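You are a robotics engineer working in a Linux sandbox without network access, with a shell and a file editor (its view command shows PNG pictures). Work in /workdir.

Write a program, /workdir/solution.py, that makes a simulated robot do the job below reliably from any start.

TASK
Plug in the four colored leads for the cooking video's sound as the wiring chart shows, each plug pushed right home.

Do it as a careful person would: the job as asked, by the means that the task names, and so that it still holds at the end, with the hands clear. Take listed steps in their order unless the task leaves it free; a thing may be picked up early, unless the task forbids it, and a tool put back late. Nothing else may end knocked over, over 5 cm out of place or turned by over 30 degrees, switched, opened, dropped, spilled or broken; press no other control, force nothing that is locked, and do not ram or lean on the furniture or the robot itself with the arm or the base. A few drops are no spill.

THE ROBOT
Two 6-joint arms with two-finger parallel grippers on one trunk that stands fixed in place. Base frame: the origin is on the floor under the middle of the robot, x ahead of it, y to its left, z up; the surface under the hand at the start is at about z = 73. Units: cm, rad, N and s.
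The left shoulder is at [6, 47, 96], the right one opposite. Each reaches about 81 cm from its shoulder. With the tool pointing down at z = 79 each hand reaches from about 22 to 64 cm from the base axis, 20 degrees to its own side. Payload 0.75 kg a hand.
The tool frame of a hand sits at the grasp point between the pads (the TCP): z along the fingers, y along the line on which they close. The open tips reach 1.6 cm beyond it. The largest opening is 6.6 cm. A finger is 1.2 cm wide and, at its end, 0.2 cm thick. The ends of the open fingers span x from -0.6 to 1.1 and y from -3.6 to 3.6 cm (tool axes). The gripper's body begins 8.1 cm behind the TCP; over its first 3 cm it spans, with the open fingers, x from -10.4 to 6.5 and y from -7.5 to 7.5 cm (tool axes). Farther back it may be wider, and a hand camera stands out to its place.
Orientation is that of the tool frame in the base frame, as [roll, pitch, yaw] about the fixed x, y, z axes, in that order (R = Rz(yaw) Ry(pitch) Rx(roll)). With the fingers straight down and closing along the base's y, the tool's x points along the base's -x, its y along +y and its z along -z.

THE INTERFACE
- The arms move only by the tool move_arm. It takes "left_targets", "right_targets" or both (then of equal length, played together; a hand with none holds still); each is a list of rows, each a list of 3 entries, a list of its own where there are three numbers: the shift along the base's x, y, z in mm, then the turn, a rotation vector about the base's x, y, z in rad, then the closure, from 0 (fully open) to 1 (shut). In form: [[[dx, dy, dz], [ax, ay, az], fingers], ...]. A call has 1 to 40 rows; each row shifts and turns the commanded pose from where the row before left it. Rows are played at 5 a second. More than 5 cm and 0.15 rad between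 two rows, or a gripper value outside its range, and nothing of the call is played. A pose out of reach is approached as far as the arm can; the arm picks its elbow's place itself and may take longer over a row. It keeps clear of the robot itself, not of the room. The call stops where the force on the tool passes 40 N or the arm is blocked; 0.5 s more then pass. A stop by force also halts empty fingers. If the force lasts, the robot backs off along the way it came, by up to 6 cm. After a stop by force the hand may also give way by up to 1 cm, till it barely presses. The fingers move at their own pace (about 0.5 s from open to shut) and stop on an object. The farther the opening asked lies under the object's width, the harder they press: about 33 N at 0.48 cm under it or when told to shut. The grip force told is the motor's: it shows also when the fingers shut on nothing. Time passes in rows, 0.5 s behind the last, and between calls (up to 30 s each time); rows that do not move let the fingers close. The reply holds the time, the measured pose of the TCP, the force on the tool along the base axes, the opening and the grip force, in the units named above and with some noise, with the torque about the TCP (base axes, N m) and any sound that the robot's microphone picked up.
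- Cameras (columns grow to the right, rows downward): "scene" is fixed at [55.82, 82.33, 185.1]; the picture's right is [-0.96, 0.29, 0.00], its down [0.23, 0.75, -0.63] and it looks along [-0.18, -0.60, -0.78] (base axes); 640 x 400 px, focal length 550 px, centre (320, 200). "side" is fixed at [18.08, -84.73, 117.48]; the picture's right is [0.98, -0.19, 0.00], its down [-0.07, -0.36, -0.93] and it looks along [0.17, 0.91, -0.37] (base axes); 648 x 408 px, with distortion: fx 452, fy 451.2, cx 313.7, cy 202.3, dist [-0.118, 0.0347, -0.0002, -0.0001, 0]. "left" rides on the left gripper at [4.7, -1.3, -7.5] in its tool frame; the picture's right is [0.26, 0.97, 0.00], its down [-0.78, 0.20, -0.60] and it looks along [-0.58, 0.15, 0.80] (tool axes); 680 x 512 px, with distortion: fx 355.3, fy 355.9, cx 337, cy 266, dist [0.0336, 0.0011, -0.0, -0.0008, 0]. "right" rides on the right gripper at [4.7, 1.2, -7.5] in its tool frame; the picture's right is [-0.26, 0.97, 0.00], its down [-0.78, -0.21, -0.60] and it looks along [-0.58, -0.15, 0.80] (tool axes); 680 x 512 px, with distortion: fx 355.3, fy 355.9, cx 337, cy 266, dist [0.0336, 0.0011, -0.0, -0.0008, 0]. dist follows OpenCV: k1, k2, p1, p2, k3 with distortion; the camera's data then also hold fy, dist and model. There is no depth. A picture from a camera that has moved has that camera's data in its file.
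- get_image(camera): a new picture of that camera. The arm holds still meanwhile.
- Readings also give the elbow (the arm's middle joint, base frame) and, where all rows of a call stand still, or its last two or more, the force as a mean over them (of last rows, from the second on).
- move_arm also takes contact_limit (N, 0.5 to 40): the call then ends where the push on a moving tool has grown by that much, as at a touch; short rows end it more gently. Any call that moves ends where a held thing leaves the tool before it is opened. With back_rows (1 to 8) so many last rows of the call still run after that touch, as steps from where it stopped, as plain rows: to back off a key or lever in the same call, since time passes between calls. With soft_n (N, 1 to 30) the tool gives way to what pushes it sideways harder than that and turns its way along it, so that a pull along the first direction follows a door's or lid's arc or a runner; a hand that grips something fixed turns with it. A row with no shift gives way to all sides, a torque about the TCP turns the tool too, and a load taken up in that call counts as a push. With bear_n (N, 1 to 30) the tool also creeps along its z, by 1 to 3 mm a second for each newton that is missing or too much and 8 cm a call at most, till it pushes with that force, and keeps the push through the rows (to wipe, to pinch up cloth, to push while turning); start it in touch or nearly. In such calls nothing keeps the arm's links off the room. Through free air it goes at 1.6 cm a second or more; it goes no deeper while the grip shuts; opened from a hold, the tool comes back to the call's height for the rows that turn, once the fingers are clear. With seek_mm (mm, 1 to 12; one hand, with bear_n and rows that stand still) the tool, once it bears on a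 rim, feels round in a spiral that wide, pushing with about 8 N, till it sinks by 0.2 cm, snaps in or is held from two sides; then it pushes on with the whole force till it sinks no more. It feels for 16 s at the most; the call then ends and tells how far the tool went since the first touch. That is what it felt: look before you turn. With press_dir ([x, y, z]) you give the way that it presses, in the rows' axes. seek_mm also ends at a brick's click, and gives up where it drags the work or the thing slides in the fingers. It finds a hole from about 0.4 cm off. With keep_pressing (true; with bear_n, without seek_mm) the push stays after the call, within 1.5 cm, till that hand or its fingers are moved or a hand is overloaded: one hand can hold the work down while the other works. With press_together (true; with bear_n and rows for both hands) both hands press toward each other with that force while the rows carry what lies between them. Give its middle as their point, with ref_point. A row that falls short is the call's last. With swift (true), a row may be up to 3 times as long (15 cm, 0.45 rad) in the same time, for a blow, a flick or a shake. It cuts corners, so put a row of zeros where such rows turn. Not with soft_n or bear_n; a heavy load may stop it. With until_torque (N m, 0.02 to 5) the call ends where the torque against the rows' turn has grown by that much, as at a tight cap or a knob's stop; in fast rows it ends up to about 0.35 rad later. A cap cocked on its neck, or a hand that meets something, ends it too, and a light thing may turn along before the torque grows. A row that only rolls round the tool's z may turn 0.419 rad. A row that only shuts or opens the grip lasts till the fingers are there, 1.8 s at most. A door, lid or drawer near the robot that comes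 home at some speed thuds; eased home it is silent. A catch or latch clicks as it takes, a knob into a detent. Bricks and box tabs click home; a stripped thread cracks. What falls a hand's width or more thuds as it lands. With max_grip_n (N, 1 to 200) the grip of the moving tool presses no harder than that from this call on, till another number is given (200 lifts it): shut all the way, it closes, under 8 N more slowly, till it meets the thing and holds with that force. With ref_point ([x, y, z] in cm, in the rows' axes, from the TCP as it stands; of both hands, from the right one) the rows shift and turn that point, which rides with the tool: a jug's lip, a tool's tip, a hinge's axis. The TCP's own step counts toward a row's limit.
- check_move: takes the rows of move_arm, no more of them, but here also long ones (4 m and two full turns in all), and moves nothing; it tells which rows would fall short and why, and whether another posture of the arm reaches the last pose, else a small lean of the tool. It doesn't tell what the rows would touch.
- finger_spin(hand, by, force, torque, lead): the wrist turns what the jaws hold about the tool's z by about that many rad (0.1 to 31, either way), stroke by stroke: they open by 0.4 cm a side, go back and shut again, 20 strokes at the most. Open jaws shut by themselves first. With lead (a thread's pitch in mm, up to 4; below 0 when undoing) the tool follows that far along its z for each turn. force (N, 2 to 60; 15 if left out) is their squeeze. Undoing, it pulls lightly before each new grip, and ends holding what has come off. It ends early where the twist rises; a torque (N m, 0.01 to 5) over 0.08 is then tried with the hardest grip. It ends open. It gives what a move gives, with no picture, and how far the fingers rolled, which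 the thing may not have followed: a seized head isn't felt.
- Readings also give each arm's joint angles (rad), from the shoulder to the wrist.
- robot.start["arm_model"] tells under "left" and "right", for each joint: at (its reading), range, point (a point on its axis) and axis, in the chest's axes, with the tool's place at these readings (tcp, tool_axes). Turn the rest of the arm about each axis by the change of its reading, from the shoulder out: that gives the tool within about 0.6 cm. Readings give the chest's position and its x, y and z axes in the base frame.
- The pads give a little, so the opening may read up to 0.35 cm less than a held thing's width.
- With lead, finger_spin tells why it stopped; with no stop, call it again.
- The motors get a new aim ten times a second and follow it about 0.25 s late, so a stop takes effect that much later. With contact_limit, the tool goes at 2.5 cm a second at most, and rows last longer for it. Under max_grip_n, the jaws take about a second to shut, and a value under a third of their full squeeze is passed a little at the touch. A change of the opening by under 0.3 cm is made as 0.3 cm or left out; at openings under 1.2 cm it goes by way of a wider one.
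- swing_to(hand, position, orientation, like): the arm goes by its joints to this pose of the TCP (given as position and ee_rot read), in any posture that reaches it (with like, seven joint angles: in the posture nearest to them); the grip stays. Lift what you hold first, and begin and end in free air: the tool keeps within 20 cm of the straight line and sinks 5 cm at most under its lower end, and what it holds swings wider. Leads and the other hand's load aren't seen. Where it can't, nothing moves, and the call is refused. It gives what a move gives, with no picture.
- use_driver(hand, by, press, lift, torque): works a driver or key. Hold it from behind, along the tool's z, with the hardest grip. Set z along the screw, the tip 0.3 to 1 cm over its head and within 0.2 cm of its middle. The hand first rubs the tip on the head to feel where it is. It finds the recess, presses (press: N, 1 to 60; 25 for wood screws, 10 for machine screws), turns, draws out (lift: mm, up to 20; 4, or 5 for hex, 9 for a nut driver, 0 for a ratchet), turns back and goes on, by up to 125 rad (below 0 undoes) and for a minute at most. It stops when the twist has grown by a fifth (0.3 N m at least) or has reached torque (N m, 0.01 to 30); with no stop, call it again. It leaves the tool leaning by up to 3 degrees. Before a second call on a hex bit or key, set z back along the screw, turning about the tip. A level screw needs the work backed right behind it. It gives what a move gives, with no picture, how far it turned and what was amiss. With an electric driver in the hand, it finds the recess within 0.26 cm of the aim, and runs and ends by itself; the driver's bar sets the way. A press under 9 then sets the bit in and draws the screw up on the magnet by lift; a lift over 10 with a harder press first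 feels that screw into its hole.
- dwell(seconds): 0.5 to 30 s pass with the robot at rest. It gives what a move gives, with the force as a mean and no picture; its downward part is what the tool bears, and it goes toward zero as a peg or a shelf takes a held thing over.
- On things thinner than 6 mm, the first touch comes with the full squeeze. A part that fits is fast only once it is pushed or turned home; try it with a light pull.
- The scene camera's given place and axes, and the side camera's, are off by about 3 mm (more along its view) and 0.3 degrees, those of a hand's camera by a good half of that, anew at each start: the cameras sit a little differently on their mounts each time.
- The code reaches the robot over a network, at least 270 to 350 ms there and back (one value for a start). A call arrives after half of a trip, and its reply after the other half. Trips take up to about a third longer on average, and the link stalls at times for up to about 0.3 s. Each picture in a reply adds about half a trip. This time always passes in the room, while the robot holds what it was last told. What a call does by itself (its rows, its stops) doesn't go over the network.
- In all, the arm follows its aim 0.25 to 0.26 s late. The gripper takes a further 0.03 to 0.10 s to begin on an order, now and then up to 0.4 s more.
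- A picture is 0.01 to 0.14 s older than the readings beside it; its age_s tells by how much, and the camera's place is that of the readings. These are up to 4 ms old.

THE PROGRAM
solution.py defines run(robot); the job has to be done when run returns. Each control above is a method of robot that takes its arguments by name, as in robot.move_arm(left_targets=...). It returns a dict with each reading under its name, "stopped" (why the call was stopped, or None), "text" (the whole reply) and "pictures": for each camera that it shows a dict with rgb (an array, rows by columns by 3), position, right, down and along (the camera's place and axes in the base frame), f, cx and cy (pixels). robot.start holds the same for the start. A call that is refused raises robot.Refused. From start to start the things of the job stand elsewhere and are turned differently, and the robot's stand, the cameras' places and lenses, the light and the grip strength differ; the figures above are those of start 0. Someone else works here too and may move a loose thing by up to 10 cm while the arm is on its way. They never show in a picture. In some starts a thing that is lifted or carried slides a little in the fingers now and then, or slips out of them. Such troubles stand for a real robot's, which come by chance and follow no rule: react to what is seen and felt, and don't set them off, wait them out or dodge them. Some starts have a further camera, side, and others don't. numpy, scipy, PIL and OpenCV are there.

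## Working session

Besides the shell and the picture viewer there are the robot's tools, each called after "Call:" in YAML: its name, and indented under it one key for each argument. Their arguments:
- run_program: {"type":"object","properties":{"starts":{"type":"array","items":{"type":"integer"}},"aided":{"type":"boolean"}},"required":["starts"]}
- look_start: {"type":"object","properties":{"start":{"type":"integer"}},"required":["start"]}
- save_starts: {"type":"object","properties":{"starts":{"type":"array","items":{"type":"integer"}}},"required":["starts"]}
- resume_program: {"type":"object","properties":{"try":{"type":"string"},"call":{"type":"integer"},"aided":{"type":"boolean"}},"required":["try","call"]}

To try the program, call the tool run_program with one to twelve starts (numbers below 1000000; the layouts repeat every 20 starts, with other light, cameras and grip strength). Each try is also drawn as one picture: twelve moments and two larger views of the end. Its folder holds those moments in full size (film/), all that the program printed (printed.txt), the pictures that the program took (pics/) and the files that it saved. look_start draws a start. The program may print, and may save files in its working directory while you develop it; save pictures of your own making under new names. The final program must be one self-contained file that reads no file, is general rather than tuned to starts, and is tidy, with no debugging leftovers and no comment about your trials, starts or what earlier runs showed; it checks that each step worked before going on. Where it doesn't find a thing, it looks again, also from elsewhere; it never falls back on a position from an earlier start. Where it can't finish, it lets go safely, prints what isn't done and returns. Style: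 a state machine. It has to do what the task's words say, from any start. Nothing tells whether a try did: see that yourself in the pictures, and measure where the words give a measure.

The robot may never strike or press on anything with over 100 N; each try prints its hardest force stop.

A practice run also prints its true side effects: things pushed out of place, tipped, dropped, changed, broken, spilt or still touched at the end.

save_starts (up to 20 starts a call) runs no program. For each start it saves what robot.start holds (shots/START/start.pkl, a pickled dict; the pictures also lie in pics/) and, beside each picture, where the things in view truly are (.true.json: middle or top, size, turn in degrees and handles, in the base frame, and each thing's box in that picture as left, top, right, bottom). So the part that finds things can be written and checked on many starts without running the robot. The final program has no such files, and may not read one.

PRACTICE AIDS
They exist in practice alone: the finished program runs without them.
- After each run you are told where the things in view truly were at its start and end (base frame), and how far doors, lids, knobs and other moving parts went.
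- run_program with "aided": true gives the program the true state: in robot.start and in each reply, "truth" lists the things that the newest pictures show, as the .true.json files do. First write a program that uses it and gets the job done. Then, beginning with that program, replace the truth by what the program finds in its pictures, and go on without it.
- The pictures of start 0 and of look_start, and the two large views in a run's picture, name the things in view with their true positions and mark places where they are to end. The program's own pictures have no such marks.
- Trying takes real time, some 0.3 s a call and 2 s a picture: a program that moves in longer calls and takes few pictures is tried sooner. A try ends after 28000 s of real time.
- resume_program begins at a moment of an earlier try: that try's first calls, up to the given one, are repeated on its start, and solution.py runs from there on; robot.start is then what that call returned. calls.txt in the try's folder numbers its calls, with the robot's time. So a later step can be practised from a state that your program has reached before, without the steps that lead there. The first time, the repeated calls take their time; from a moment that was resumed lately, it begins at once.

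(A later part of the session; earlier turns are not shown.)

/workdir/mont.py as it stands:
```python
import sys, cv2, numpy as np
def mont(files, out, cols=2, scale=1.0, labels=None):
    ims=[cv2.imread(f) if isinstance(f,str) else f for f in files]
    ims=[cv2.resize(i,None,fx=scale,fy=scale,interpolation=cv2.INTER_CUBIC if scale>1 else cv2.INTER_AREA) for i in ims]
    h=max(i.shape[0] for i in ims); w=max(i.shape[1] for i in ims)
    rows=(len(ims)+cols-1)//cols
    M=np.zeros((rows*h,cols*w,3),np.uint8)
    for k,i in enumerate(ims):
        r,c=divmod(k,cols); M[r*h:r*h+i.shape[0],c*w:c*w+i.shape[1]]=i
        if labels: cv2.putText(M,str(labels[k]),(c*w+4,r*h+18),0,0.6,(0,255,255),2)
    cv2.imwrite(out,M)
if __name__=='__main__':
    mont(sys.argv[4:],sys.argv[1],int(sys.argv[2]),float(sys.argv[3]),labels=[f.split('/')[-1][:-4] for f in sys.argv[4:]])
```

```bash
cd /workdir && cat src/job.py src/dev.py; cat dv.py off.py
```

```text
class Job:
    """The state machine: each state is a method that does one step, checks it and gives the next state."""

    def __init__(self, robot):
        self.calibration = Calibration()
        self.arms = [Arm(robot, name, self.calibration) for name in ("left", "right")]
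        self.colour_of = {socket: colour for colour, sockets in WIRING.items() for socket in sockets}
        self.loose = {colour: [] for colour in WIRING}
        self.seated = set()
        self.setbacks = dict.fromkeys(self.colour_of, 0)
        self.surveys = self.inspections = 0
        self.arm = self.socket = self.plug = self.lying = self.tilt = self.grip = self.place = None
        self.holding = False

    def run(self):
        state = self.survey
        while state:
            try:
                state = state()
            except Setback as setback:
                self.note(f"{state.__name__}: {setback}")
                state = self.recover
        for socket, colour in self.colour_of.items():
            if socket not in self.seated:
                print(f"Not done: the {colour} lead is not home in the {socket}.")

    def note(self, text):
        print(text)

    # Shared steps

    @property
    def boxes(self):
        """What the hand has to keep clear of: the fixtures and the other seated plugs."""
        plugs = [[(-4, SOCKETS[socket][0] - 0.75, 4), (0, SOCKETS[socket][0] + 0.75, 5.4)] for socket in self.seated - {self.socket}]
        return np.concatenate([FIXTURES, np.reshape(plugs, (-1, 2, 3))])

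    def park(self, arm):
        place = self.calibration.x[:3] + [28, 36 * arm.side, 100]
        if np.linalg.norm(arm.pose[:3, 3] - place) > 6:
            arm.travel(frame(attitude(5), place), 14, self.boxes)

    def take_turn(self, arm):
        self.park(self.arms[arm is self.arms[0]])
        self.arm = arm

    def look(self):
        """A picture from where the hand is; it updates where the loose plugs lie."""
        view = self.arm.look()
        for colour, plug in PLUGS.items():
            found = [(pose, sure) for pose, sure in plug.on_bench(view) if not self.shows_seated(view, colour, pose)]
            for pose, sure in self.loose[colour]:
                here = [known for other, known in found if np.linalg.norm(other[:3, 3] - pose[:3, 3]) < 3.5]
                missing = view.shows(apply(pose, corners((-3, 3), (-2, 2), (0,)))).all() and view.depth(pose[:3, 3]) < 40
                if (sure and not any(here)) if here else not missing:
                    found = [(other, known) for other, known in found if np.linalg.norm(other[:3, 3] - pose[:3, 3]) >= 3.5]
                    found.append((pose, sure))
            self.loose[colour] = sorted(found, key=lambda sighting: not sighting[1])[:4]
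        return view

    def shows_seated(self, view, colour, pose):
        """Whether what seems to lie at this pose is a plug in its socket, seen against the bench."""
        homes = [[-1.5, SOCKETS[socket][0], SOCKET_Z] for socket in WIRING[colour] if socket in self.seated]
        return any(np.linalg.norm(view.on_level(view.project([home]), pose[2, 3]) - pose[:3, 3]) < 2 for home in homes)

    def look_from(self, arm, place, tilts, yaw=0.0):
        """Look with the first of these tilts that the arm can take there; None if there is none."""
        for tilt in tilts:
            pose = frame(attitude(tilt, yaw), place)
            if arm.strain([pose], self.boxes) < 1.2:
                self.take_turn(arm)
                arm.closure = 0.0
                arm.travel(pose, 11, self.boxes)
                return self.look()
        return None

    def nearer_arms(self, y):
        return sorted(self.arms, key=lambda arm: abs(arm.shoulder[1] + self.calibration.x[1] - y))

    def measure_grip(self, view):
        """Find the held plug in the view and keep its pose in the tool frame."""
        pose, share = self.plug.near(view, view.tool @ self.grip, Plug.HELD)
        self.share = share
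        if share < 0.55:
            return False
        self.grip = inverse(view.tool) @ pose
        return True

    def depth_in(self, view, socket):
        """How far the plug stands short of home in the socket (cm); None if it is not seen there."""
        plug = PLUGS[self.colour_of[socket]]
        home = at_socket(plug, socket, plug.pin, self.rolls.get(socket, 0.0))
        pose, share = plug.near(view, home, Plug.SEATED)
        off = home[:3, 3] - pose[:3, 3]
        self.share = share
        return off[0] if share > 0.5 and np.abs(off[1:]).max() < 0.5 else None

    # States

    def survey(self):
        """Find the sockets, and learn each arm's errors from views of them."""
        self.surveys += 1
        self.rolls = {}
        shift = (self.surveys - 1) * np.array([-1.0, 6.0 * (-1) ** self.surveys, 1.0])
        for arm, views in zip(self.arms, SURVEY):
            seen = 0
            for place, tilts in views:
                if seen or place[2] > 20:
                    view = self.look_from(arm, place + shift * (not seen), tilts)
                    seen += view is not None and len(view.sockets) > 1
            if seen < 3:
                self.note("The sockets were not found.")
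                self.calibration.__init__()
                return self.survey if self.surveys < 4 else self.finish
        return self.choose

    def choose(self):
        """Pick the next socket, the plug for it, the arm and the way to hold it."""
        waiting = [socket for socket in self.colour_of if socket not in self.seated and self.setbacks[socket] < 8]
        if not waiting:
            return self.inspect
        self.socket = min(waiting, key=lambda socket: self.setbacks[socket] // 3)
        colour = self.colour_of[self.socket]
        self.plug = PLUGS[colour]
        free = [socket for socket in WIRING[colour] if socket not in self.seated]
        poses = sorted([pose for pose, sure in self.loose[colour] if sure][:len(free)], key=lambda pose: -pose[1, 3])
        if len(poses) < len(free) and self.search(len(free)):
            poses = sorted([pose for pose, sure in self.loose[colour] if sure][:len(free)], key=lambda pose: -pose[1, 3])
        if not poses:
            raise Setback(f"no loose {colour} plug is in sight")
        self.lying = poses[min(free.index(self.socket), len(poses) - 1)]
        return self.plan

    def search(self, count):
        """Look over the bench, at likely places first, till so many plugs of the colour are seen."""
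        colour = self.plug.colour
        row = sorted(range(32, -57, -14), key=lambda y: abs(y - SOCKETS[self.socket][0]))
        spots = [pose[:2, 3] for pose, sure in self.loose[colour] if not sure] + [(x, y) for y in row for x in (-9, -22)]
        for x, y in spots:
            for arm in self.nearer_arms(y):
                if self.look_from(arm, [min(x - 2, -11), y, 19], (4, -6, 14)):
                    break
            if sum(sure for _, sure in self.loose[colour]) >= count:
                break
        return True

    def plan(self):
        strains = insert_strains(self.arms, self.plug, self.socket, self.boxes)
        strain, arm, self.tilt = best_pick(self.lying, strains, self.boxes)
        self.place = None
        if strain > 2:
            ways = []
            for y in np.linspace(self.lying[1, 3], SOCKETS[self.socket][0], 3):
                for x, aside, yaw in [(x, aside, yaw) for x in (-10, -14) for aside in (0, -5, 5) for yaw in (0, 25, -25)]:
                    place = lying_at(self.plug, x, y + aside, yaw)
                    ways.append((best_pick(place, strains, self.boxes)[0], place))
            moves = {(arm, tilt): pick_strain(arm, self.lying, tilt, self.boxes) for arm in self.arms for tilt in (0, 8, 15, 22, 29, -10)}
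            for onward, place in sorted(ways, key=lambda way: way[0]):
                first, mover, tilt = best_pick(place, moves, self.boxes)
                if first < np.inf and onward + 1 < strain:
                    arm, self.tilt, self.place = mover, tilt, place
                    break
        if arm is None:
            raise Setback("the plug lies out of reach")
        self.take_turn(arm)
        self.note(f"{self.socket}: {arm.name} tilt {self.tilt} strain {strain:.1f} at {self.lying[:2, 3].round(1)} {heading(self.lying):.0f} {'' if self.place is None else self.place[:2, 3]}")
        return self.approach

    def approach(self):
        """Hover over the plug and see where exactly it lies now."""
        arm = self.arm
        arm.closure = 0.25
        for attempt in range(4):
            hover = shifted(grasp_pose(self.lying, self.tilt, along=-1.2), [0, 0, 4])
            if attempt:
                arm.move(hover)
            else:
                arm.travel(hover, 9, self.boxes)
            self.look()
            moves = [(np.linalg.norm(pose[:3, 3] - self.lying[:3, 3]), pose) for pose, sure in self.loose[self.plug.colour] if sure]
            moved, pose = min(moves, key=lambda move: move[0], default=(np.inf, None))
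            if moved > 3.5:
                raise Setback("the plug is not where it was")
            turned, self.lying = abs(difference(pose, self.lying)[5]), pose
            if moved < 1.0 and turned < 0.15:
                return self.grasp
            if pick_strain(arm, pose, self.tilt, self.boxes) > 2.5:
                return self.plan
        raise Setback("the plug does not lie still")

    def grasp(self):
        arm, plug = self.arm, self.plug
        goal = grasp_pose(self.lying, self.tilt, aside=-arm.centre)
        arm.closure = 1 - (plug.width + 1.4) / WIDEST
        arm.move(shifted(goal, [0, 0, 2.2]))
        arm.settle(shifted(goal, [0, 0, 2.2]), 0.15, 2)
        arm.move(shifted(goal, [0, 0, 0.15]), step=1.2)
        arm.settle(goal, 0.15, 2)
        self.grip = inverse(arm.pose) @ self.lying
        arm.open_to(0)
        self.holding = arm.gap > 0.3
        if abs(arm.gap - plug.width + 0.1) > 0.2:
            raise Setback(f"the fingers closed to {arm.gap} cm, not on the plug alone")
        self.grip = frame(attitude(self.tilt).T, self.grip[:3, 3] * [1, 0, 1] + [0, arm.centre, 0])
        self.loose[plug.colour] = [sighting for sighting in self.loose[plug.colour] if sighting[0] is not self.lying]
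        arm.move(shifted(arm.pose, [0, 0, 2]), step=1.0)
        if not self.measure_grip(arm.look()):
            raise Setback("the plug is not seen between the fingers")
        arm.centre = self.grip[1, 3]
        return self.carry if self.place is None else self.shift

    def shift(self):
        """Lay the plug where it can be taken in a way that suits its socket."""
        self.arm.travel(shifted(self.place, [0, 0, 1.5]) @ inverse(self.grip), 6, self.boxes)
        self.lay_down()
        self.setbacks[self.socket] += 1
        return self.choose

    def lay_down(self):
        arm = self.arm
        pose = arm.pose
        arm.move(shifted(pose, [0, 0, GRASP_HEIGHT + 0.2 - pose[2, 3]]), step=1.2)
        self.let_go()
        self.look()

    def let_go(self):
        arm = self.arm
        arm.open_to(self.plug.width + 1.1)
        self.holding = False
        arm.move(shifted(arm.pose, [-0.5, 0, 2]), shifted(arm.pose, [-3, 0, 5]), step=1.5)
        arm.open_to(WIDEST)

    def facing(self, lower=0.0):
        """The tool's pose from which both the held plug and its socket's ring can be seen."""
        pose = at_socket(self.plug, self.socket, -2.5, self.roll) @ frame(p=[0, -1.15 * self.arm.side, -0.6 - lower])
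        return pose @ inverse(self.grip)

    def carry(self):
        strain, self.roll = best_roll(self.arm, self.plug, self.socket, self.grip, self.boxes)
        if strain == np.inf:
            raise Setback("the plug sits askew in the fingers")
        self.arm.travel(self.facing(), 9, self.boxes)
        self.pushes = 0
        return self.align

    def align(self):
        """Measure ring and plug in one picture, and bring the tip before the hole."""
        arm = self.arm
        for lower in (0.0, 0.0, 0.6, -0.4):
            arm.settle(self.facing(lower), 0.3, 2)
            view = arm.look()
            held = self.measure_grip(view)
            self.note(f"  grip {self.grip[:3, 3].round(2)} pitch {np.degrees(rotvec(attitude(self.tilt) @ self.grip[:3, :3])[1]):.1f} share {self.share:.2f} roll {self.roll} ring {self.socket in view.sockets}")
            if held and self.socket in view.sockets:
                break
        if not held:
            raise Setback("the plug is not seen between the fingers")
        goals = [at_socket(self.plug, self.socket, depth, self.roll) @ inverse(self.grip) for depth in (-1.6, -0.9, -0.35, self.plug.pin)]
        if arm.strain(goals[-1:], self.boxes, arm.q) == np.inf:
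            raise Setback("the plug sits askew in the fingers")
        arm.move(*goals[:2], step=1.0)
        arm.settle(goals[1], 0.1, 3)
        arm.move(goals[2], step=0.6)
        return self.insert

    def insert(self):
        """Feel for the hole and push till the plug snaps home."""
        arm, plug = self.arm, self.plug
        self.pushes += 1
        before = apply(arm.pose @ self.grip, plug.tip) - [0, SOCKETS[self.socket][0], SOCKET_Z]
        for force in (20, 30):
            reply = arm.play(arm.still(5), bear_n=force, seek_mm=4, press_dir=[1, 0, 0])
            arm.slack = np.zeros(6)
            depth = apply(arm.pose @ self.grip, plug.tip)[0]
            snapped = any(line.startswith("heard") and "snap" in line for line in reply["text"].splitlines())
            self.note(f"  push {force} from {before.round(2)}: short {plug.pin - depth:.2f} {reply.get('heard')} {[v for k, v in reply.items() if 'went' in k]} {str(reply['stopped'])[28:70]}")
            if snapped:
                self.rolls[self.socket] = self.roll
                return self.release
            if depth < 0.45:
                break
        arm.move(shifted(arm.pose, [-depth - 1.5, 0, 0]), step=1.0)
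        if self.pushes < 3:
            return self.align
        raise Setback("the plug does not go home")

    def release(self):
        self.seated.add(self.socket)
        self.let_go()
        short = self.depth_in(self.look(), self.socket)
        self.note(f"  seated, short {short} share {self.share:.2f}")
        return self.choose

    def recover(self):
        """Lay down what is held, get clear and look again."""
        arm = self.arm
        if self.socket is None:
            return self.survey if self.surveys < 4 else self.finish
        self.setbacks[self.socket] += 1
        try:
            if self.holding and arm.gap > 0.3:
                tip = apply(arm.pose @ self.grip, self.plug.tip)
                if tip[0] > -6 and tip[2] > 2.5:
                    arm.move(shifted(arm.pose, [-6 - tip[0], 0, 0]), step=1.5)
                self.lay_down()
            elif arm.pose[2, 3] < 9:
                self.let_go()
                self.look()
        except Setback as setback:
            self.note(f"recover: {setback}")
            arm.open_to(self.plug.width + 1.1)
        self.holding = False
        return self.choose

    def inspect(self):
        return self.finish

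    def finish(self):
        for arm in self.arms:
            try:
                self.park(arm)
            except Setback as setback:
                self.note(f"finish: {setback}")
        return None


SURVEY = [
    [((-19, 14, 24), (28, 15)), ((-18, 24, 21), (3,)), ((-18, 4, 21), (3, 12)), ((-16, -6, 13), (25, 35)),
     ((-15, 6, 11), (30, 20)), ((-14, 17, 12), (20, 10))],
    [((-19, -34, 24), (28, 15)), ((-18, -44, 21), (3,)), ((-18, -24, 21), (3, 12)), ((-16, -16, 13), (25, 35)),
     ((-15, -28, 11), (30, 20)), ((-14, -40, 12), (20, 10))],
]


def run(robot):
    Job(robot).run()


import pickle
np.set_printoptions(suppress=True, linewidth=200, precision=2)
_look = Arm.look
_n = [0]
_views = []
def _dev_look(self):
    self.calibration.last = None
    v = _look(self)
    _n[0] += 1
    _views.append((self.name, v.pose, v.tool, self.gap, self.calibration.last, len(v.sockets)))
    pickle.dump(_views, open('views.pkl', 'wb'))
    return v
Arm.look = _dev_look
Job.note = lambda self, text: print(f'[{_n[0]}]', text)
"""python3 dv.py RUN COLS SCALE CROP n1 n2 ...: the n-th look of a run (1-based)"""
import sys,cv2,glob
from mont import mont
run=glob.glob('runs/'+sys.argv[1]+'*')[0]; cols=int(sys.argv[2]); sc=float(sys.argv[3]); crop=sys.argv[4]=='c'
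fs=[f for f in sorted(glob.glob(run+'/pics/*.png'),key=lambda f:int(f.split('/')[-1].split('_')[0])) if not f.split('/')[-1].startswith('000')]
ims=[];lab=[]
for n in sys.argv[5:]:
    f=fs[int(n)-1]; im=cv2.imread(f)
    if crop: im=im[60:400,210:470]
    ims.append(cv2.rotate(im,cv2.ROTATE_180));lab.append(n+':'+f.split('/')[-1][:-4])
mont(ims,'v/a.png',cols,sc,lab)
import sys,pickle,json,glob,cv2,time,numpy as np
np.set_printoptions(precision=2,suppress=True,linewidth=200)
exec(''.join(open(f'src/{n}.py').read() for n in ('core','vision','calib','arm','plan')))
from mont import mont
def prep(p,pose,mount,gap=6.6):
    v=View(p,mount,gap); v.pose=pose
    return v
def mount_of(st,h):
    r,pi,y=st[h+'_ee_rot']; T=frame(rot([0,0,y])@rot([0,pi,0])@rot([r,0,0]),st[h+'_position'])
    return inverse(T)@camera_pose(st['pictures'][h])
def draw(v,kind,pose,im,k=1,o=(0,0),held=False,col=(255,255,255)):
    pts,n,parts=kind.outline(v,pose,held)
    for q in (v.project(apply(pose,pts))-o+.5)*k-.5: cv2.circle(im,(int(round(q[0])),int(round(q[1]))),0 if k==1 else 1,col,-1)
ST0=pickle.load(open('shots/0/start.pkl','rb'))
def load(run,n):
    run=glob.glob('runs/'+run+'*')[0]
    fs=[f for f in sorted(glob.glob(run+'/pics/*.png'),key=lambda f:int(f.split('/')[-1].split('_')[0])) if not f.split('/')[-1].startswith('000')]
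    h,pose,tool,gap=pickle.load(open(run+'/views.pkl','rb'))[n-1][:4]
    js=fs[n-1][:-4]+'.json'
    import os
    p=json.load(open(js if os.path.exists(js) else run+f'/pics/000_{h}.json')); p['rgb']=cv2.imread(fs[n-1])[...,::-1].copy()
    v=prep(p,pose,mount_of(ST0,h),gap); v.tool=tool; v.hand=h
    return v
```

```bash
cd /workdir && cat runs/006_start0/printed.txt; ls runs/006_start0; sed -n 100,140p runs/006_start0/calls.txt | cut -c1-260; cat src/exp.py
```

```text
[12] red microphone OUT: left tilt 35 strain 0.9 at [-17.   18.1] 4 
[15]   grip [0.3  0.14 1.57] pitch -0.2 share 0.89 roll -36 ring True
[15]   push 20 from [-0.37 -0.09 -0.06]: short 1.17 None [[1.44, 0.03, -0.11]] : it sank and bears again, or is held from
[15]   push 30 from [-0.37 -0.09 -0.06]: short -0.29 snap [[1.54, 0.03, 0.03]] : the force on the tool passed its limit a
[16]   seated, short -0.08220649518266998 share 0.91
[16] mixer MIC 1: left tilt 35 strain 0.1 at [-16.5  10.1] 3 
[17] mixer MIC 1: left tilt 8 strain 0.7 at [-15.5  10.9] -44 
[20]   grip [0.25 0.2  1.65] pitch -0.2 share 0.91 roll 0 ring True
[20]   push 20 from [-0.33 -0.06  0.  ]: short 1.05 None [[0.84, 0.01, -0.08]] : it sank and bears again, or is held from
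[20]   push 30 from [-0.33 -0.06  0.  ]: short 0.06 snap [[1.12, -0.03, -0.05]] : the force on the tool passed its limit a
[21]   seated, short 0.06338239258770462 share 0.92
[21] blue microphone OUT: left tilt 41 strain 0.3 at [-11.6   0.6] 13 
[24]   grip [0.67 0.22 1.38] pitch -0.2 share 0.89 roll 12 ring False
[25]   grip [0.67 0.23 1.39] pitch -0.3 share 0.88 roll 12 ring False
[26]   grip [0.68 0.22 1.37] pitch -0.2 share 0.91 roll 12 ring False
[27]   grip [0.67 0.23 1.39] pitch -0.3 share 0.87 roll 12 ring False
[27]   push 20 from [-0.08  0.06  0.09]: short 0.66 None [[0.4, 0.02, -0.09]] 
[27]   push 30 from [-0.08  0.06  0.09]: short -0.22 snap [[0.98, -0.02, 0.04]] : the force on the tool passed its limit a
[28]   seated, short -0.08199827631751222 share 0.87
[28] mixer MIC 2: left tilt 29 strain 0.0 at [-13.3  -8.5] 10 
[32]   grip [0.01 0.18 1.51] pitch -0.7 share 0.89 roll 0 ring True
[32]   push 20 from [-0.33  0.1  -0.  ]: short 0.97 None [[0.92, -0.01, -0.09]] : it sank and bears again, or is held from
[32]   push 30 from [-0.33  0.1  -0.  ]: short 0.91 None [[0.14, -0.05, 0.01]] 
[32] insert: stopped in row 5 (left hand): the force on the tool passed its limit at 40 N (the readings are from after the stop); the commanded pose is now the measured one
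[32] recover: stopped in row 3 (left hand): the force on the tool passed its limit at 49 N (the readings are from after the stop); the commanded pose is now the measured one
[46] choose: no loose blue plug is in sight
[61] choose: no loose blue plug is in sight
[61] mixer LINE: right tilt 29 strain 0.5 at [ -7.4 -20.1] -21 
[64]   grip [ 0.06 -0.22  1.34] pitch -1.1 share 0.90 roll 12 ring True
[64]   push 20 from [-0.36 -0.19 -0.36]: short 1.36 None [[0.07, -0.1, 0.12]] 
[64] align: the arm did not get to its goal
[65] mixer LINE: right tilt 29 strain 0.5 at [ -8.7 -17.2] -13 
[68]   grip [-0.14 -0.19  1.37] pitch -6.4 share 0.88 roll 12 ring True
[68]   push 20 from [-0.25 -0.01  0.32]: short 1.34 None [[0.08, -0.27, -0.07]] 
[68] align: the arm did not get to its goal
[69] mixer LINE: right tilt 35 strain 0.5 at [ -7.7 -16.6] -10 
[72]   grip [ 0.12 -0.15  1.73] pitch -1.0 share 0.85 roll 12 ring True
[72]   push 20 from [-0.37 -0.04  0.35]: short 1.37 None [[0.05, -0.07, -0.03]] ): the arm was blocked; the commanded pose
[73]   grip [ 0.13 -0.15  1.72] pitch -0.9 share 0.85 roll 12 ring True
[73]   push 20 from [-0.19 -0.04  0.55]: short 1.44 None [[0.04, -0.17, 0.03]] ): the arm was blocked; the commanded pose
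[74]   grip [ 0.15 -0.16  1.71] pitch -0.4 share 0.85 roll 12 ring True
[74]   push 20 from [-0.4   0.03  0.01]: short 0.36 None [[0.55, 0.0, 0.03]] ): it sank and bears again, or is held fro
[74]   push 30 from [-0.4   0.03  0.01]: short -0.04 snap [[0.48, 0.03, -0.12]] ): the force on the tool passed its limit 
[75]   seated, short 0.020674719825618526 share 0.92
[75] monitor AUDIO: right tilt 29 strain 0.0 at [-10.6 -27.3] -24 
[78]   grip [ 0.14 -0.14  1.63] pitch -0.9 share 0.86 roll 0 ring True
[78]   push 20 from [-0.43  0.05  0.03]: short -0.02 snap [[0.82, 0.0, 0.03]] ): it sank and bears again, or is held fro
[79]   seated, short 0.016777803618609477 share 0.92
[79] mixer POWER: right tilt 29 strain 0.1 at [-13.7 -41.6] -38 
[82]   grip [ 0.2  -0.11  1.66] pitch -0.6 share 0.86 roll 12 ring False
[83]   grip [ 0.2  -0.1   1.65] pitch -0.7 share 0.87 roll 12 ring False
[84]   grip [ 0.19 -0.15  1.65] pitch -0.7 share 0.86 roll 12 ring True
[84]   push 20 from [-0.35 -0.06  0.25]: short 0.05 snap [[0.69, -0.02, 0.05]] ): it sank and bears again, or is held fro
[85]   seated, short -0.07140567557472277 share 0.89
[85] battery 12 V: right tilt 29 strain 0.1 at [-18.7 -47.8] -38 
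[89]   grip [ 0.24 -0.12  1.6 ] pitch -1.0 share 0.86 roll -12 ring False
[90]   grip [ 0.24 -0.12  1.6 ] pitch -1.0 share 0.86 roll -12 ring False
[91]   grip [ 0.23 -0.12  1.61] pitch -1.1 share 0.86 roll -12 ring False
[92]   grip [ 0.23 -0.12  1.61] pitch -1.0 share 0.85 roll -12 ring False
[92]   push 20 from [-0.32 -0.1  -0.18]: short -0.04 snap [[0.87, 0.02, 0.07]] ): it sank and bears again, or is held fro
[93]   seated, short -0.02068850668548028 share 0.92
[108] choose: no loose blue plug is in sight
[109] plan: the plug lies out of reach
[109] plan: the plug lies out of reach
[109] plan: the plug lies out of reach
[109] plan: the plug lies out of reach
Not done: the blue lead is not home in the mixer MIC 2.
calls.txt
film
film.png
pics
printed.txt
solution.py
views.pkl
100 212.3 s move_arm
101 214.4 s move_arm
102 215.7 s move_arm
103 216.0 s get_image
104 220.8 s move_arm
105 221.1 s get_image
106 224.7 s move_arm
107 225.1 s get_image
108 226.9 s move_arm
109 228.3 s move_arm
110 229.6 s move_arm
111 230.8 s move_arm
112 232.3 s move_arm
113 232.7 s get_image
114 237.4 s move_arm
115 238.7 s move_arm
116 239.0 s get_image
117 242.2 s move_arm
118 243.5 s move_arm
119 244.8 s move_arm
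120 246.1 s move_arm
121 247.3 s move_arm
122 254.4 s move_arm
123 272.1 s move_arm
124 274.0 s move_arm
125 275.4 s move_arm
126 276.7 s move_arm
127 279.4 s move_arm
128 279.7 s get_image
129 282.6 s move_arm
130 282.9 s get_image
131 286.1 s move_arm
132 286.4 s get_image
133 289.3 s move_arm
134 289.6 s get_image
135 292.8 s move_arm
136 296.3 s move_arm
137 296.7 s get_image
138 299.6 s move_arm
139 299.9 s get_image
140 303.7 s move_arm

import pickle
np.set_printoptions(suppress=True,linewidth=200,precision=2)
PLUG={'red':(1.5,3.0),'blue':(1.5,3.0),'green':(1.3,1.4),'yellow':(1.3,1.0)}
def cal(arm):
    v=arm.look(); C=arm.calibration
    r=find_rings(v.rgb); pr=v.project(RINGS)
    D=np.linalg.norm(r[:,None,:2]-pr[None],axis=2)
    w=v.on_level(r[:,:2],SOCKET_Z) if len(r) else np.zeros((0,3))
    ok=[(i,int(D[i].argmin())) for i in range(len(r)) if D[i].min()<28 and abs(w[i,0])<5]
    if ok:
        m,x,P,cam=C.solve(arm,v.q,v,RINGS[[j for _,j in ok]],r[[i for i,_ in ok],:2])
        print('rings',[(j,round(D[i,j],1)) for i,j in ok],'misfit',round(m,1))
        if m<60: C.x,C.P=x,P
    return v
def run(robot):
    C=Calibration()
    T=robot.start['truth']
    k=[t for t in T if t['name']=='first mixer knob'][0]['centre']
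    O=np.array([k[0]-4.33,k[1]+1.2,73.]); C.x[:3]=-O; C.P[0,0]=C.P[1,1]=.01; C.P[5,5]=1e-6
    L,R=Arm(robot,'left',C),Arm(robot,'right',C)
    def show(a,txt,goal=None):
        print(txt,a.pose[:3,3],'' if goal is None else difference(a.pose,goal)*[1,1,1,57,57,57],'F',a.force,a.reply[a.name+'_ft_torque'],'gap',a.gap,a.reply[a.name+'_grip_force'],a.reply['stopped'],a.q)
    R.move(frame(attitude(10),[-24,-50,28]))
    for y,t,z in ((16,10,20),(4,10,20),(-6,25,13),(6,30,10),(16,25,12)):
        g=frame(attitude(t),[-16,y,z]); L.move(g,rest=1); show(L,'survey',g); cal(L)
    print(C.x)
    def job(a,col,idx,sock,tilt,force):
        t=[t for t in T if t['name']==col+' plug'][idx]; w,pin=PLUG[col]
        yaw=t['yaw']+90; u=np.array([np.cos(np.radians(yaw)),np.sin(np.radians(yaw)),0])
        b=np.array(t['centre'])-O-u*(pin/2-.5); b[2]=w/2
        A=attitude(tilt,yaw); G=np.array([.1,0,1.0])
        p=b-.3*u-A@G; p[2]=1.6*np.cos(np.radians(tilt))+.6*np.sin(np.radians(tilt))
        g=frame(A,p)
        a.grip=.45
        a.move(shifted(g,[0,0,9]),shifted(g,[0,0,4])); a.settle(shifted(g,[0,0,4]),.2); show(a,'hover',shifted(g,[0,0,4])); a.look()
        a.move(shifted(g,[0,0,.3]),step=1.5); show(a,'low',g)
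        a.move(shifted(g,[0,0,-.05]),step=1.5); show(a,'down',g); a.look()
        a.fingers(1.0); show(a,'shut',g); a.look()
        body=inverse(a.pose)@frame(rot([0,0,np.radians(yaw)]),b)
        body[1,3]=0; body[:3,:3]=attitude(tilt).T
        a.move(shifted(a.pose,[0,0,6])); show(a,'lift'); a.look()
        s=np.array([0,SOCKETS[sock][0],SOCKET_Z])
        def at(tip): return frame(p=s+tip-[1.5+pin,0,0])@inverse(body)
        g=at([-2.5,-1.2*a.side,0]); a.move(shifted(g,[0,0,2]),g); a.settle(g,.2); show(a,'front',g); cal(a)
        g=at([-1.5,0,0]); a.move(g); show(a,'near',g); a.settle(g); show(a,'near',g); a.look()
        g=at([-.3,0,0]); a.move(g,step=.6); show(a,'nearer',g); a.look()
        r=a.play([[[0,0,0],[0,0,0],1.0]]*5,bear_n=force,seek_mm=4,press_dir=[1,0,0]); show(a,'seek',at([pin,0,0])); print([l for l in r['text'].split('\n') if not l.startswith(('left_','right_','chest'))]); a.look()
        robot.get_image(camera='side')
        a.fingers(.6); show(a,'open',at([pin,0,0])); a.look()
        a.slack*=0
        a.move(shifted(a.pose,[-3,0,5])); show(a,'back'); a.fingers(0); a.look()
    job(L,'blue',0,'blue microphone OUT',35,20)
    job(L,'red',1,'mixer MIC 1',20,20)
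    L.move(frame(attitude(10),[-24,26,28]))
    for y,t,z in ((-42,10,20),(-30,10,20),(-18,25,13),(-28,30,10),(-40,20,12)):
        g=frame(attitude(t),[-16,y,z]); R.move(g,rest=1); show(R,'survey',g); cal(R)
    job(R,'green',1,'monitor AUDIO',20,15)
    job(R,'yellow',0,'mixer POWER',30,15)
    R.move(frame(attitude(10),[-24,-50,28]))
```

View /workdir/start0/pics/000_scene.png

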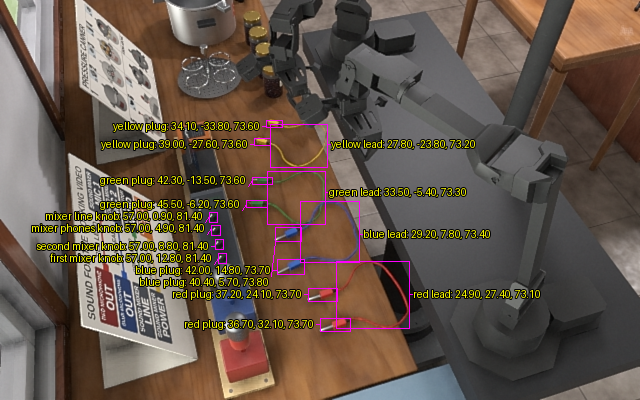

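```bash
cd /workdir && ls runs; for r in runs/007* runs/008* runs/009* runs/010*; do echo == $r; cut -c1-330 $r/printed.txt | head -40; done; tail -30 runs/008*/solution.py
```

```text
002_start0
003_start0
003_start1
003_start4
004_start0
005_start0
006_start0
007_start0
008_start0
009_start0
010_start0
== runs/007_start0
['stopped', 'text', 'time_s', 'left_position', 'left_ee_rot', 'left_wrist_force', 'left_ft_torque', 'left_finger_gap', 'left_grip_force', 'left_joint angles', 'left_elbow', 'right_position', 'right_ee_rot', 'right_wrist_force', 'right_ft_torque', 'right_finger_gap', 'right_grip_force', 'right_joint angles', 'right_elbow', "left 
{'bear_n': 10, 'seek_mm': 4, 'press_dir': [1, 0, 0], 'soft_n': 2} 253.1 [ 2.21 -0.16 -0.07] [-1.43 -0.69 -0.92] [-0.5, -2.0, 3.4] [-0.01, -0.14, -0.02] None stopped in row 5 (left hand): it sank and bears again, or is held from two sides; the commanded pose is now the measured one [[0.62, -0.02, -0.06]]
{'bear_n': 10, 'seek_mm': 4, 'press_dir': [1, 0, 0]} 270.7 [ 2.47 -0.16 -0.15] [-2.64 -2.12 -1.03] [-10.5, 3.0, 9.0] [0.39, 0.16, 0.47] None None [[0.21, -0.01, -0.1]]
{'bear_n': 10, 'press_dir': [1, 0, 0], 'soft_n': 2} 274.6 [ 2.48 -0.09 -0.14] [-2.41 -2.52 -2.23] [-16.9, 7.3, 3.0] [0.1, -0.06, 0.28] None None []
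{'bear_n': 15, 'press_dir': [1, 0, 0], 'soft_n': 2} 278.5 [ 2.63 -0.04 -0.16] [-2.41 -3.21 -3.09] [-23.2, 10.5, 5.0] [0.09, -0.13, 0.36] None None []
{'bear_n': 20, 'press_dir': [1, 0, 0], 'soft_n': 2} 282.3 [ 3.64  0.02 -0.11] [-2.01 -3.9  -3.32] [-20.3, 3.9, 4.0] [0.38, 0.13, 0.48] snap None []
== runs/008_start0
0 [107.9    0.03] 0.606 0.85
1 [-148.43    0.41] 1.91 2.04
2 [201.33   0.6 ] 1.164 2.19
3 [15.09  0.01] 0.224 0.25
4 [-7.59 -0.02] 1.073 1.08
5 [10.    0.05] 0.108 0.13
[ 0.85  0.84  1.26 -0.51  0.84  1.09] [[-0.38 -0.11 -0.22 -0.12 -0.07 -0.  ]
 [-0.43  0.13  0.25 -0.06  0.18  0.  ]
 [-0.   -0.57 -0.31 -0.06 -0.03 -0.  ]
 [ 0.    0.75  0.75 -0.57  0.82 -0.44]
 [-0.    0.66  0.66  0.65  0.39 -0.04]
 [-1.    0.    0.    0.5   0.42  0.9 ]]
== runs/009_start0
== runs/010_start0
8 [ 0.01  0.02  0.    0.05 -0.01 -0.25] [-12.4    5.2    1.7    0.     0.05   0.2 ] None None
8 [ 0.01  0.03  0.    0.26  0.09 -0.05] [-14.3    3.1    3.8   -0.08   0.04  -0.1 ] None None
12 [ 0.02  0.04  0.01  0.63  0.18 -0.15] [-15.     3.4    3.1   -0.11   0.05  -0.02] None None
12 [ 0.03  0.05  0.02  1.1   0.31 -0.04] [-17.8    4.2    3.    -0.12   0.03  -0.15] None None
16 [ 0.05  0.06  0.02  1.38  0.41 -0.2 ] [-17.9    1.4    3.    -0.05  -0.06  -0.11] None None
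16 [ 0.06  0.06  0.02  1.78  0.49 -0.12] [-20.7    4.1    3.1   -0.22   0.12  -0.04] None None
20 [ 0.09  0.07  0.02  2.1   0.57 -0.08] [-25.5    3.9    5.    -0.18   0.09  -0.05] None None
20 [0.1  0.07 0.03 2.36 0.62 0.16] [-20.9    1.3    3.2   -0.15   0.24  -0.19] None None
24 [ 0.2   0.06  0.03  3.02  0.89 -0.18] [ 1.9  -1.8   0.4  -0.03 -0.17  0.  ] None stopped in row 5 (left hand): the arm was blocked; the commanded pose is now the measured one
28 [ 0.69  0.1   0.09  3.58 -0.12 -1.25] [-30.7    6.5   -3.4    0.13   0.37   0.19] None None
32 [ 0.99  0.06  0.03  3.59 -0.63 -1.21] [ 4.5  -4.6   2.1   0.09 -0.07  0.14] snap stopped in row 4 (left hand): the arm was blocked; the commanded pose is now the measured one
36 [ 1.11  0.03  0.05  3.63 -1.07 -1.71] [ 0.7  -1.8   1.8   0.06 -0.16  0.06] None stopped in row 17 (left hand): the arm was blocked; the commanded pose is now the measured one
0 [ 1.1   0.03  0.06  3.63 -1.06 -1.71] [-1.3   1.3  -2.4  -0.04  0.1  -0.02] None None
0 [ 1.11  0.03  0.05  3.52 -1.15 -1.65] [ 3.1  -3.3   1.4   0.12 -0.07  0.14] None None
    def open_to(self, gap):
        self.closure = float(np.clip(1 - gap / WIDEST, 0, 1))
        self.play(self.still(1))

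    def look(self):
        picture = self.robot.get_image(camera=self.name)["pictures"][self.name]
        view = View(picture, self.mount, self.gap)
        view.q = self.solve(camera_pose(picture) @ inverse(self.mount), self.q, rounds=3, damping=20)[0]
        view.tool, view.pose, _ = self.calibration.poses(self, view.q)
        view.sockets = self.calibration.observe(self, view)
        return view
np.set_printoptions(suppress=True,precision=2,linewidth=200)
def run(robot):
    robot.start['pictures']=robot.get_image(camera='left')['pictures']
    a=Arm(robot,'left',Calibration()); a.closure=1.0
    cmd=a.reading.copy(); X=[];Y=[]
    rng=np.random.default_rng(0)
    c0=cmd.copy()
    for k in range(24):
        d=rng.normal(size=6)*[.25,.25,.25,.025,.025,.025]
        g=frame(rot(d[3:])@c0[:3,:3],c0[:3,3]+d[:3]); s=difference(cmd,g); cmd=g
        r=a.play([[list(s[:3]*10),list(s[3:]),1.0]]+a.still(3))
        if r['stopped']: print(r['stopped']); break
        qc=a.solve(cmd,a.q)[0]; T,ax,pt=a.forward(a.q)
        J=np.r_[np.cross(ax,T[:3,3]-pt).T/100,ax.T]
        X.append(qc-a.q); Y.append(-J.T@np.r_[a.force,r['left_ft_torque']])
    X,Y=np.array(X),np.array(Y)
    for j in range(6):
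        p=np.polyfit(X[:,j],Y[:,j],1); print(j,p,np.std(Y[:,j]-np.polyval(p,X[:,j])).round(3),np.std(Y[:,j]).round(2))
    print(a.q,J)
```

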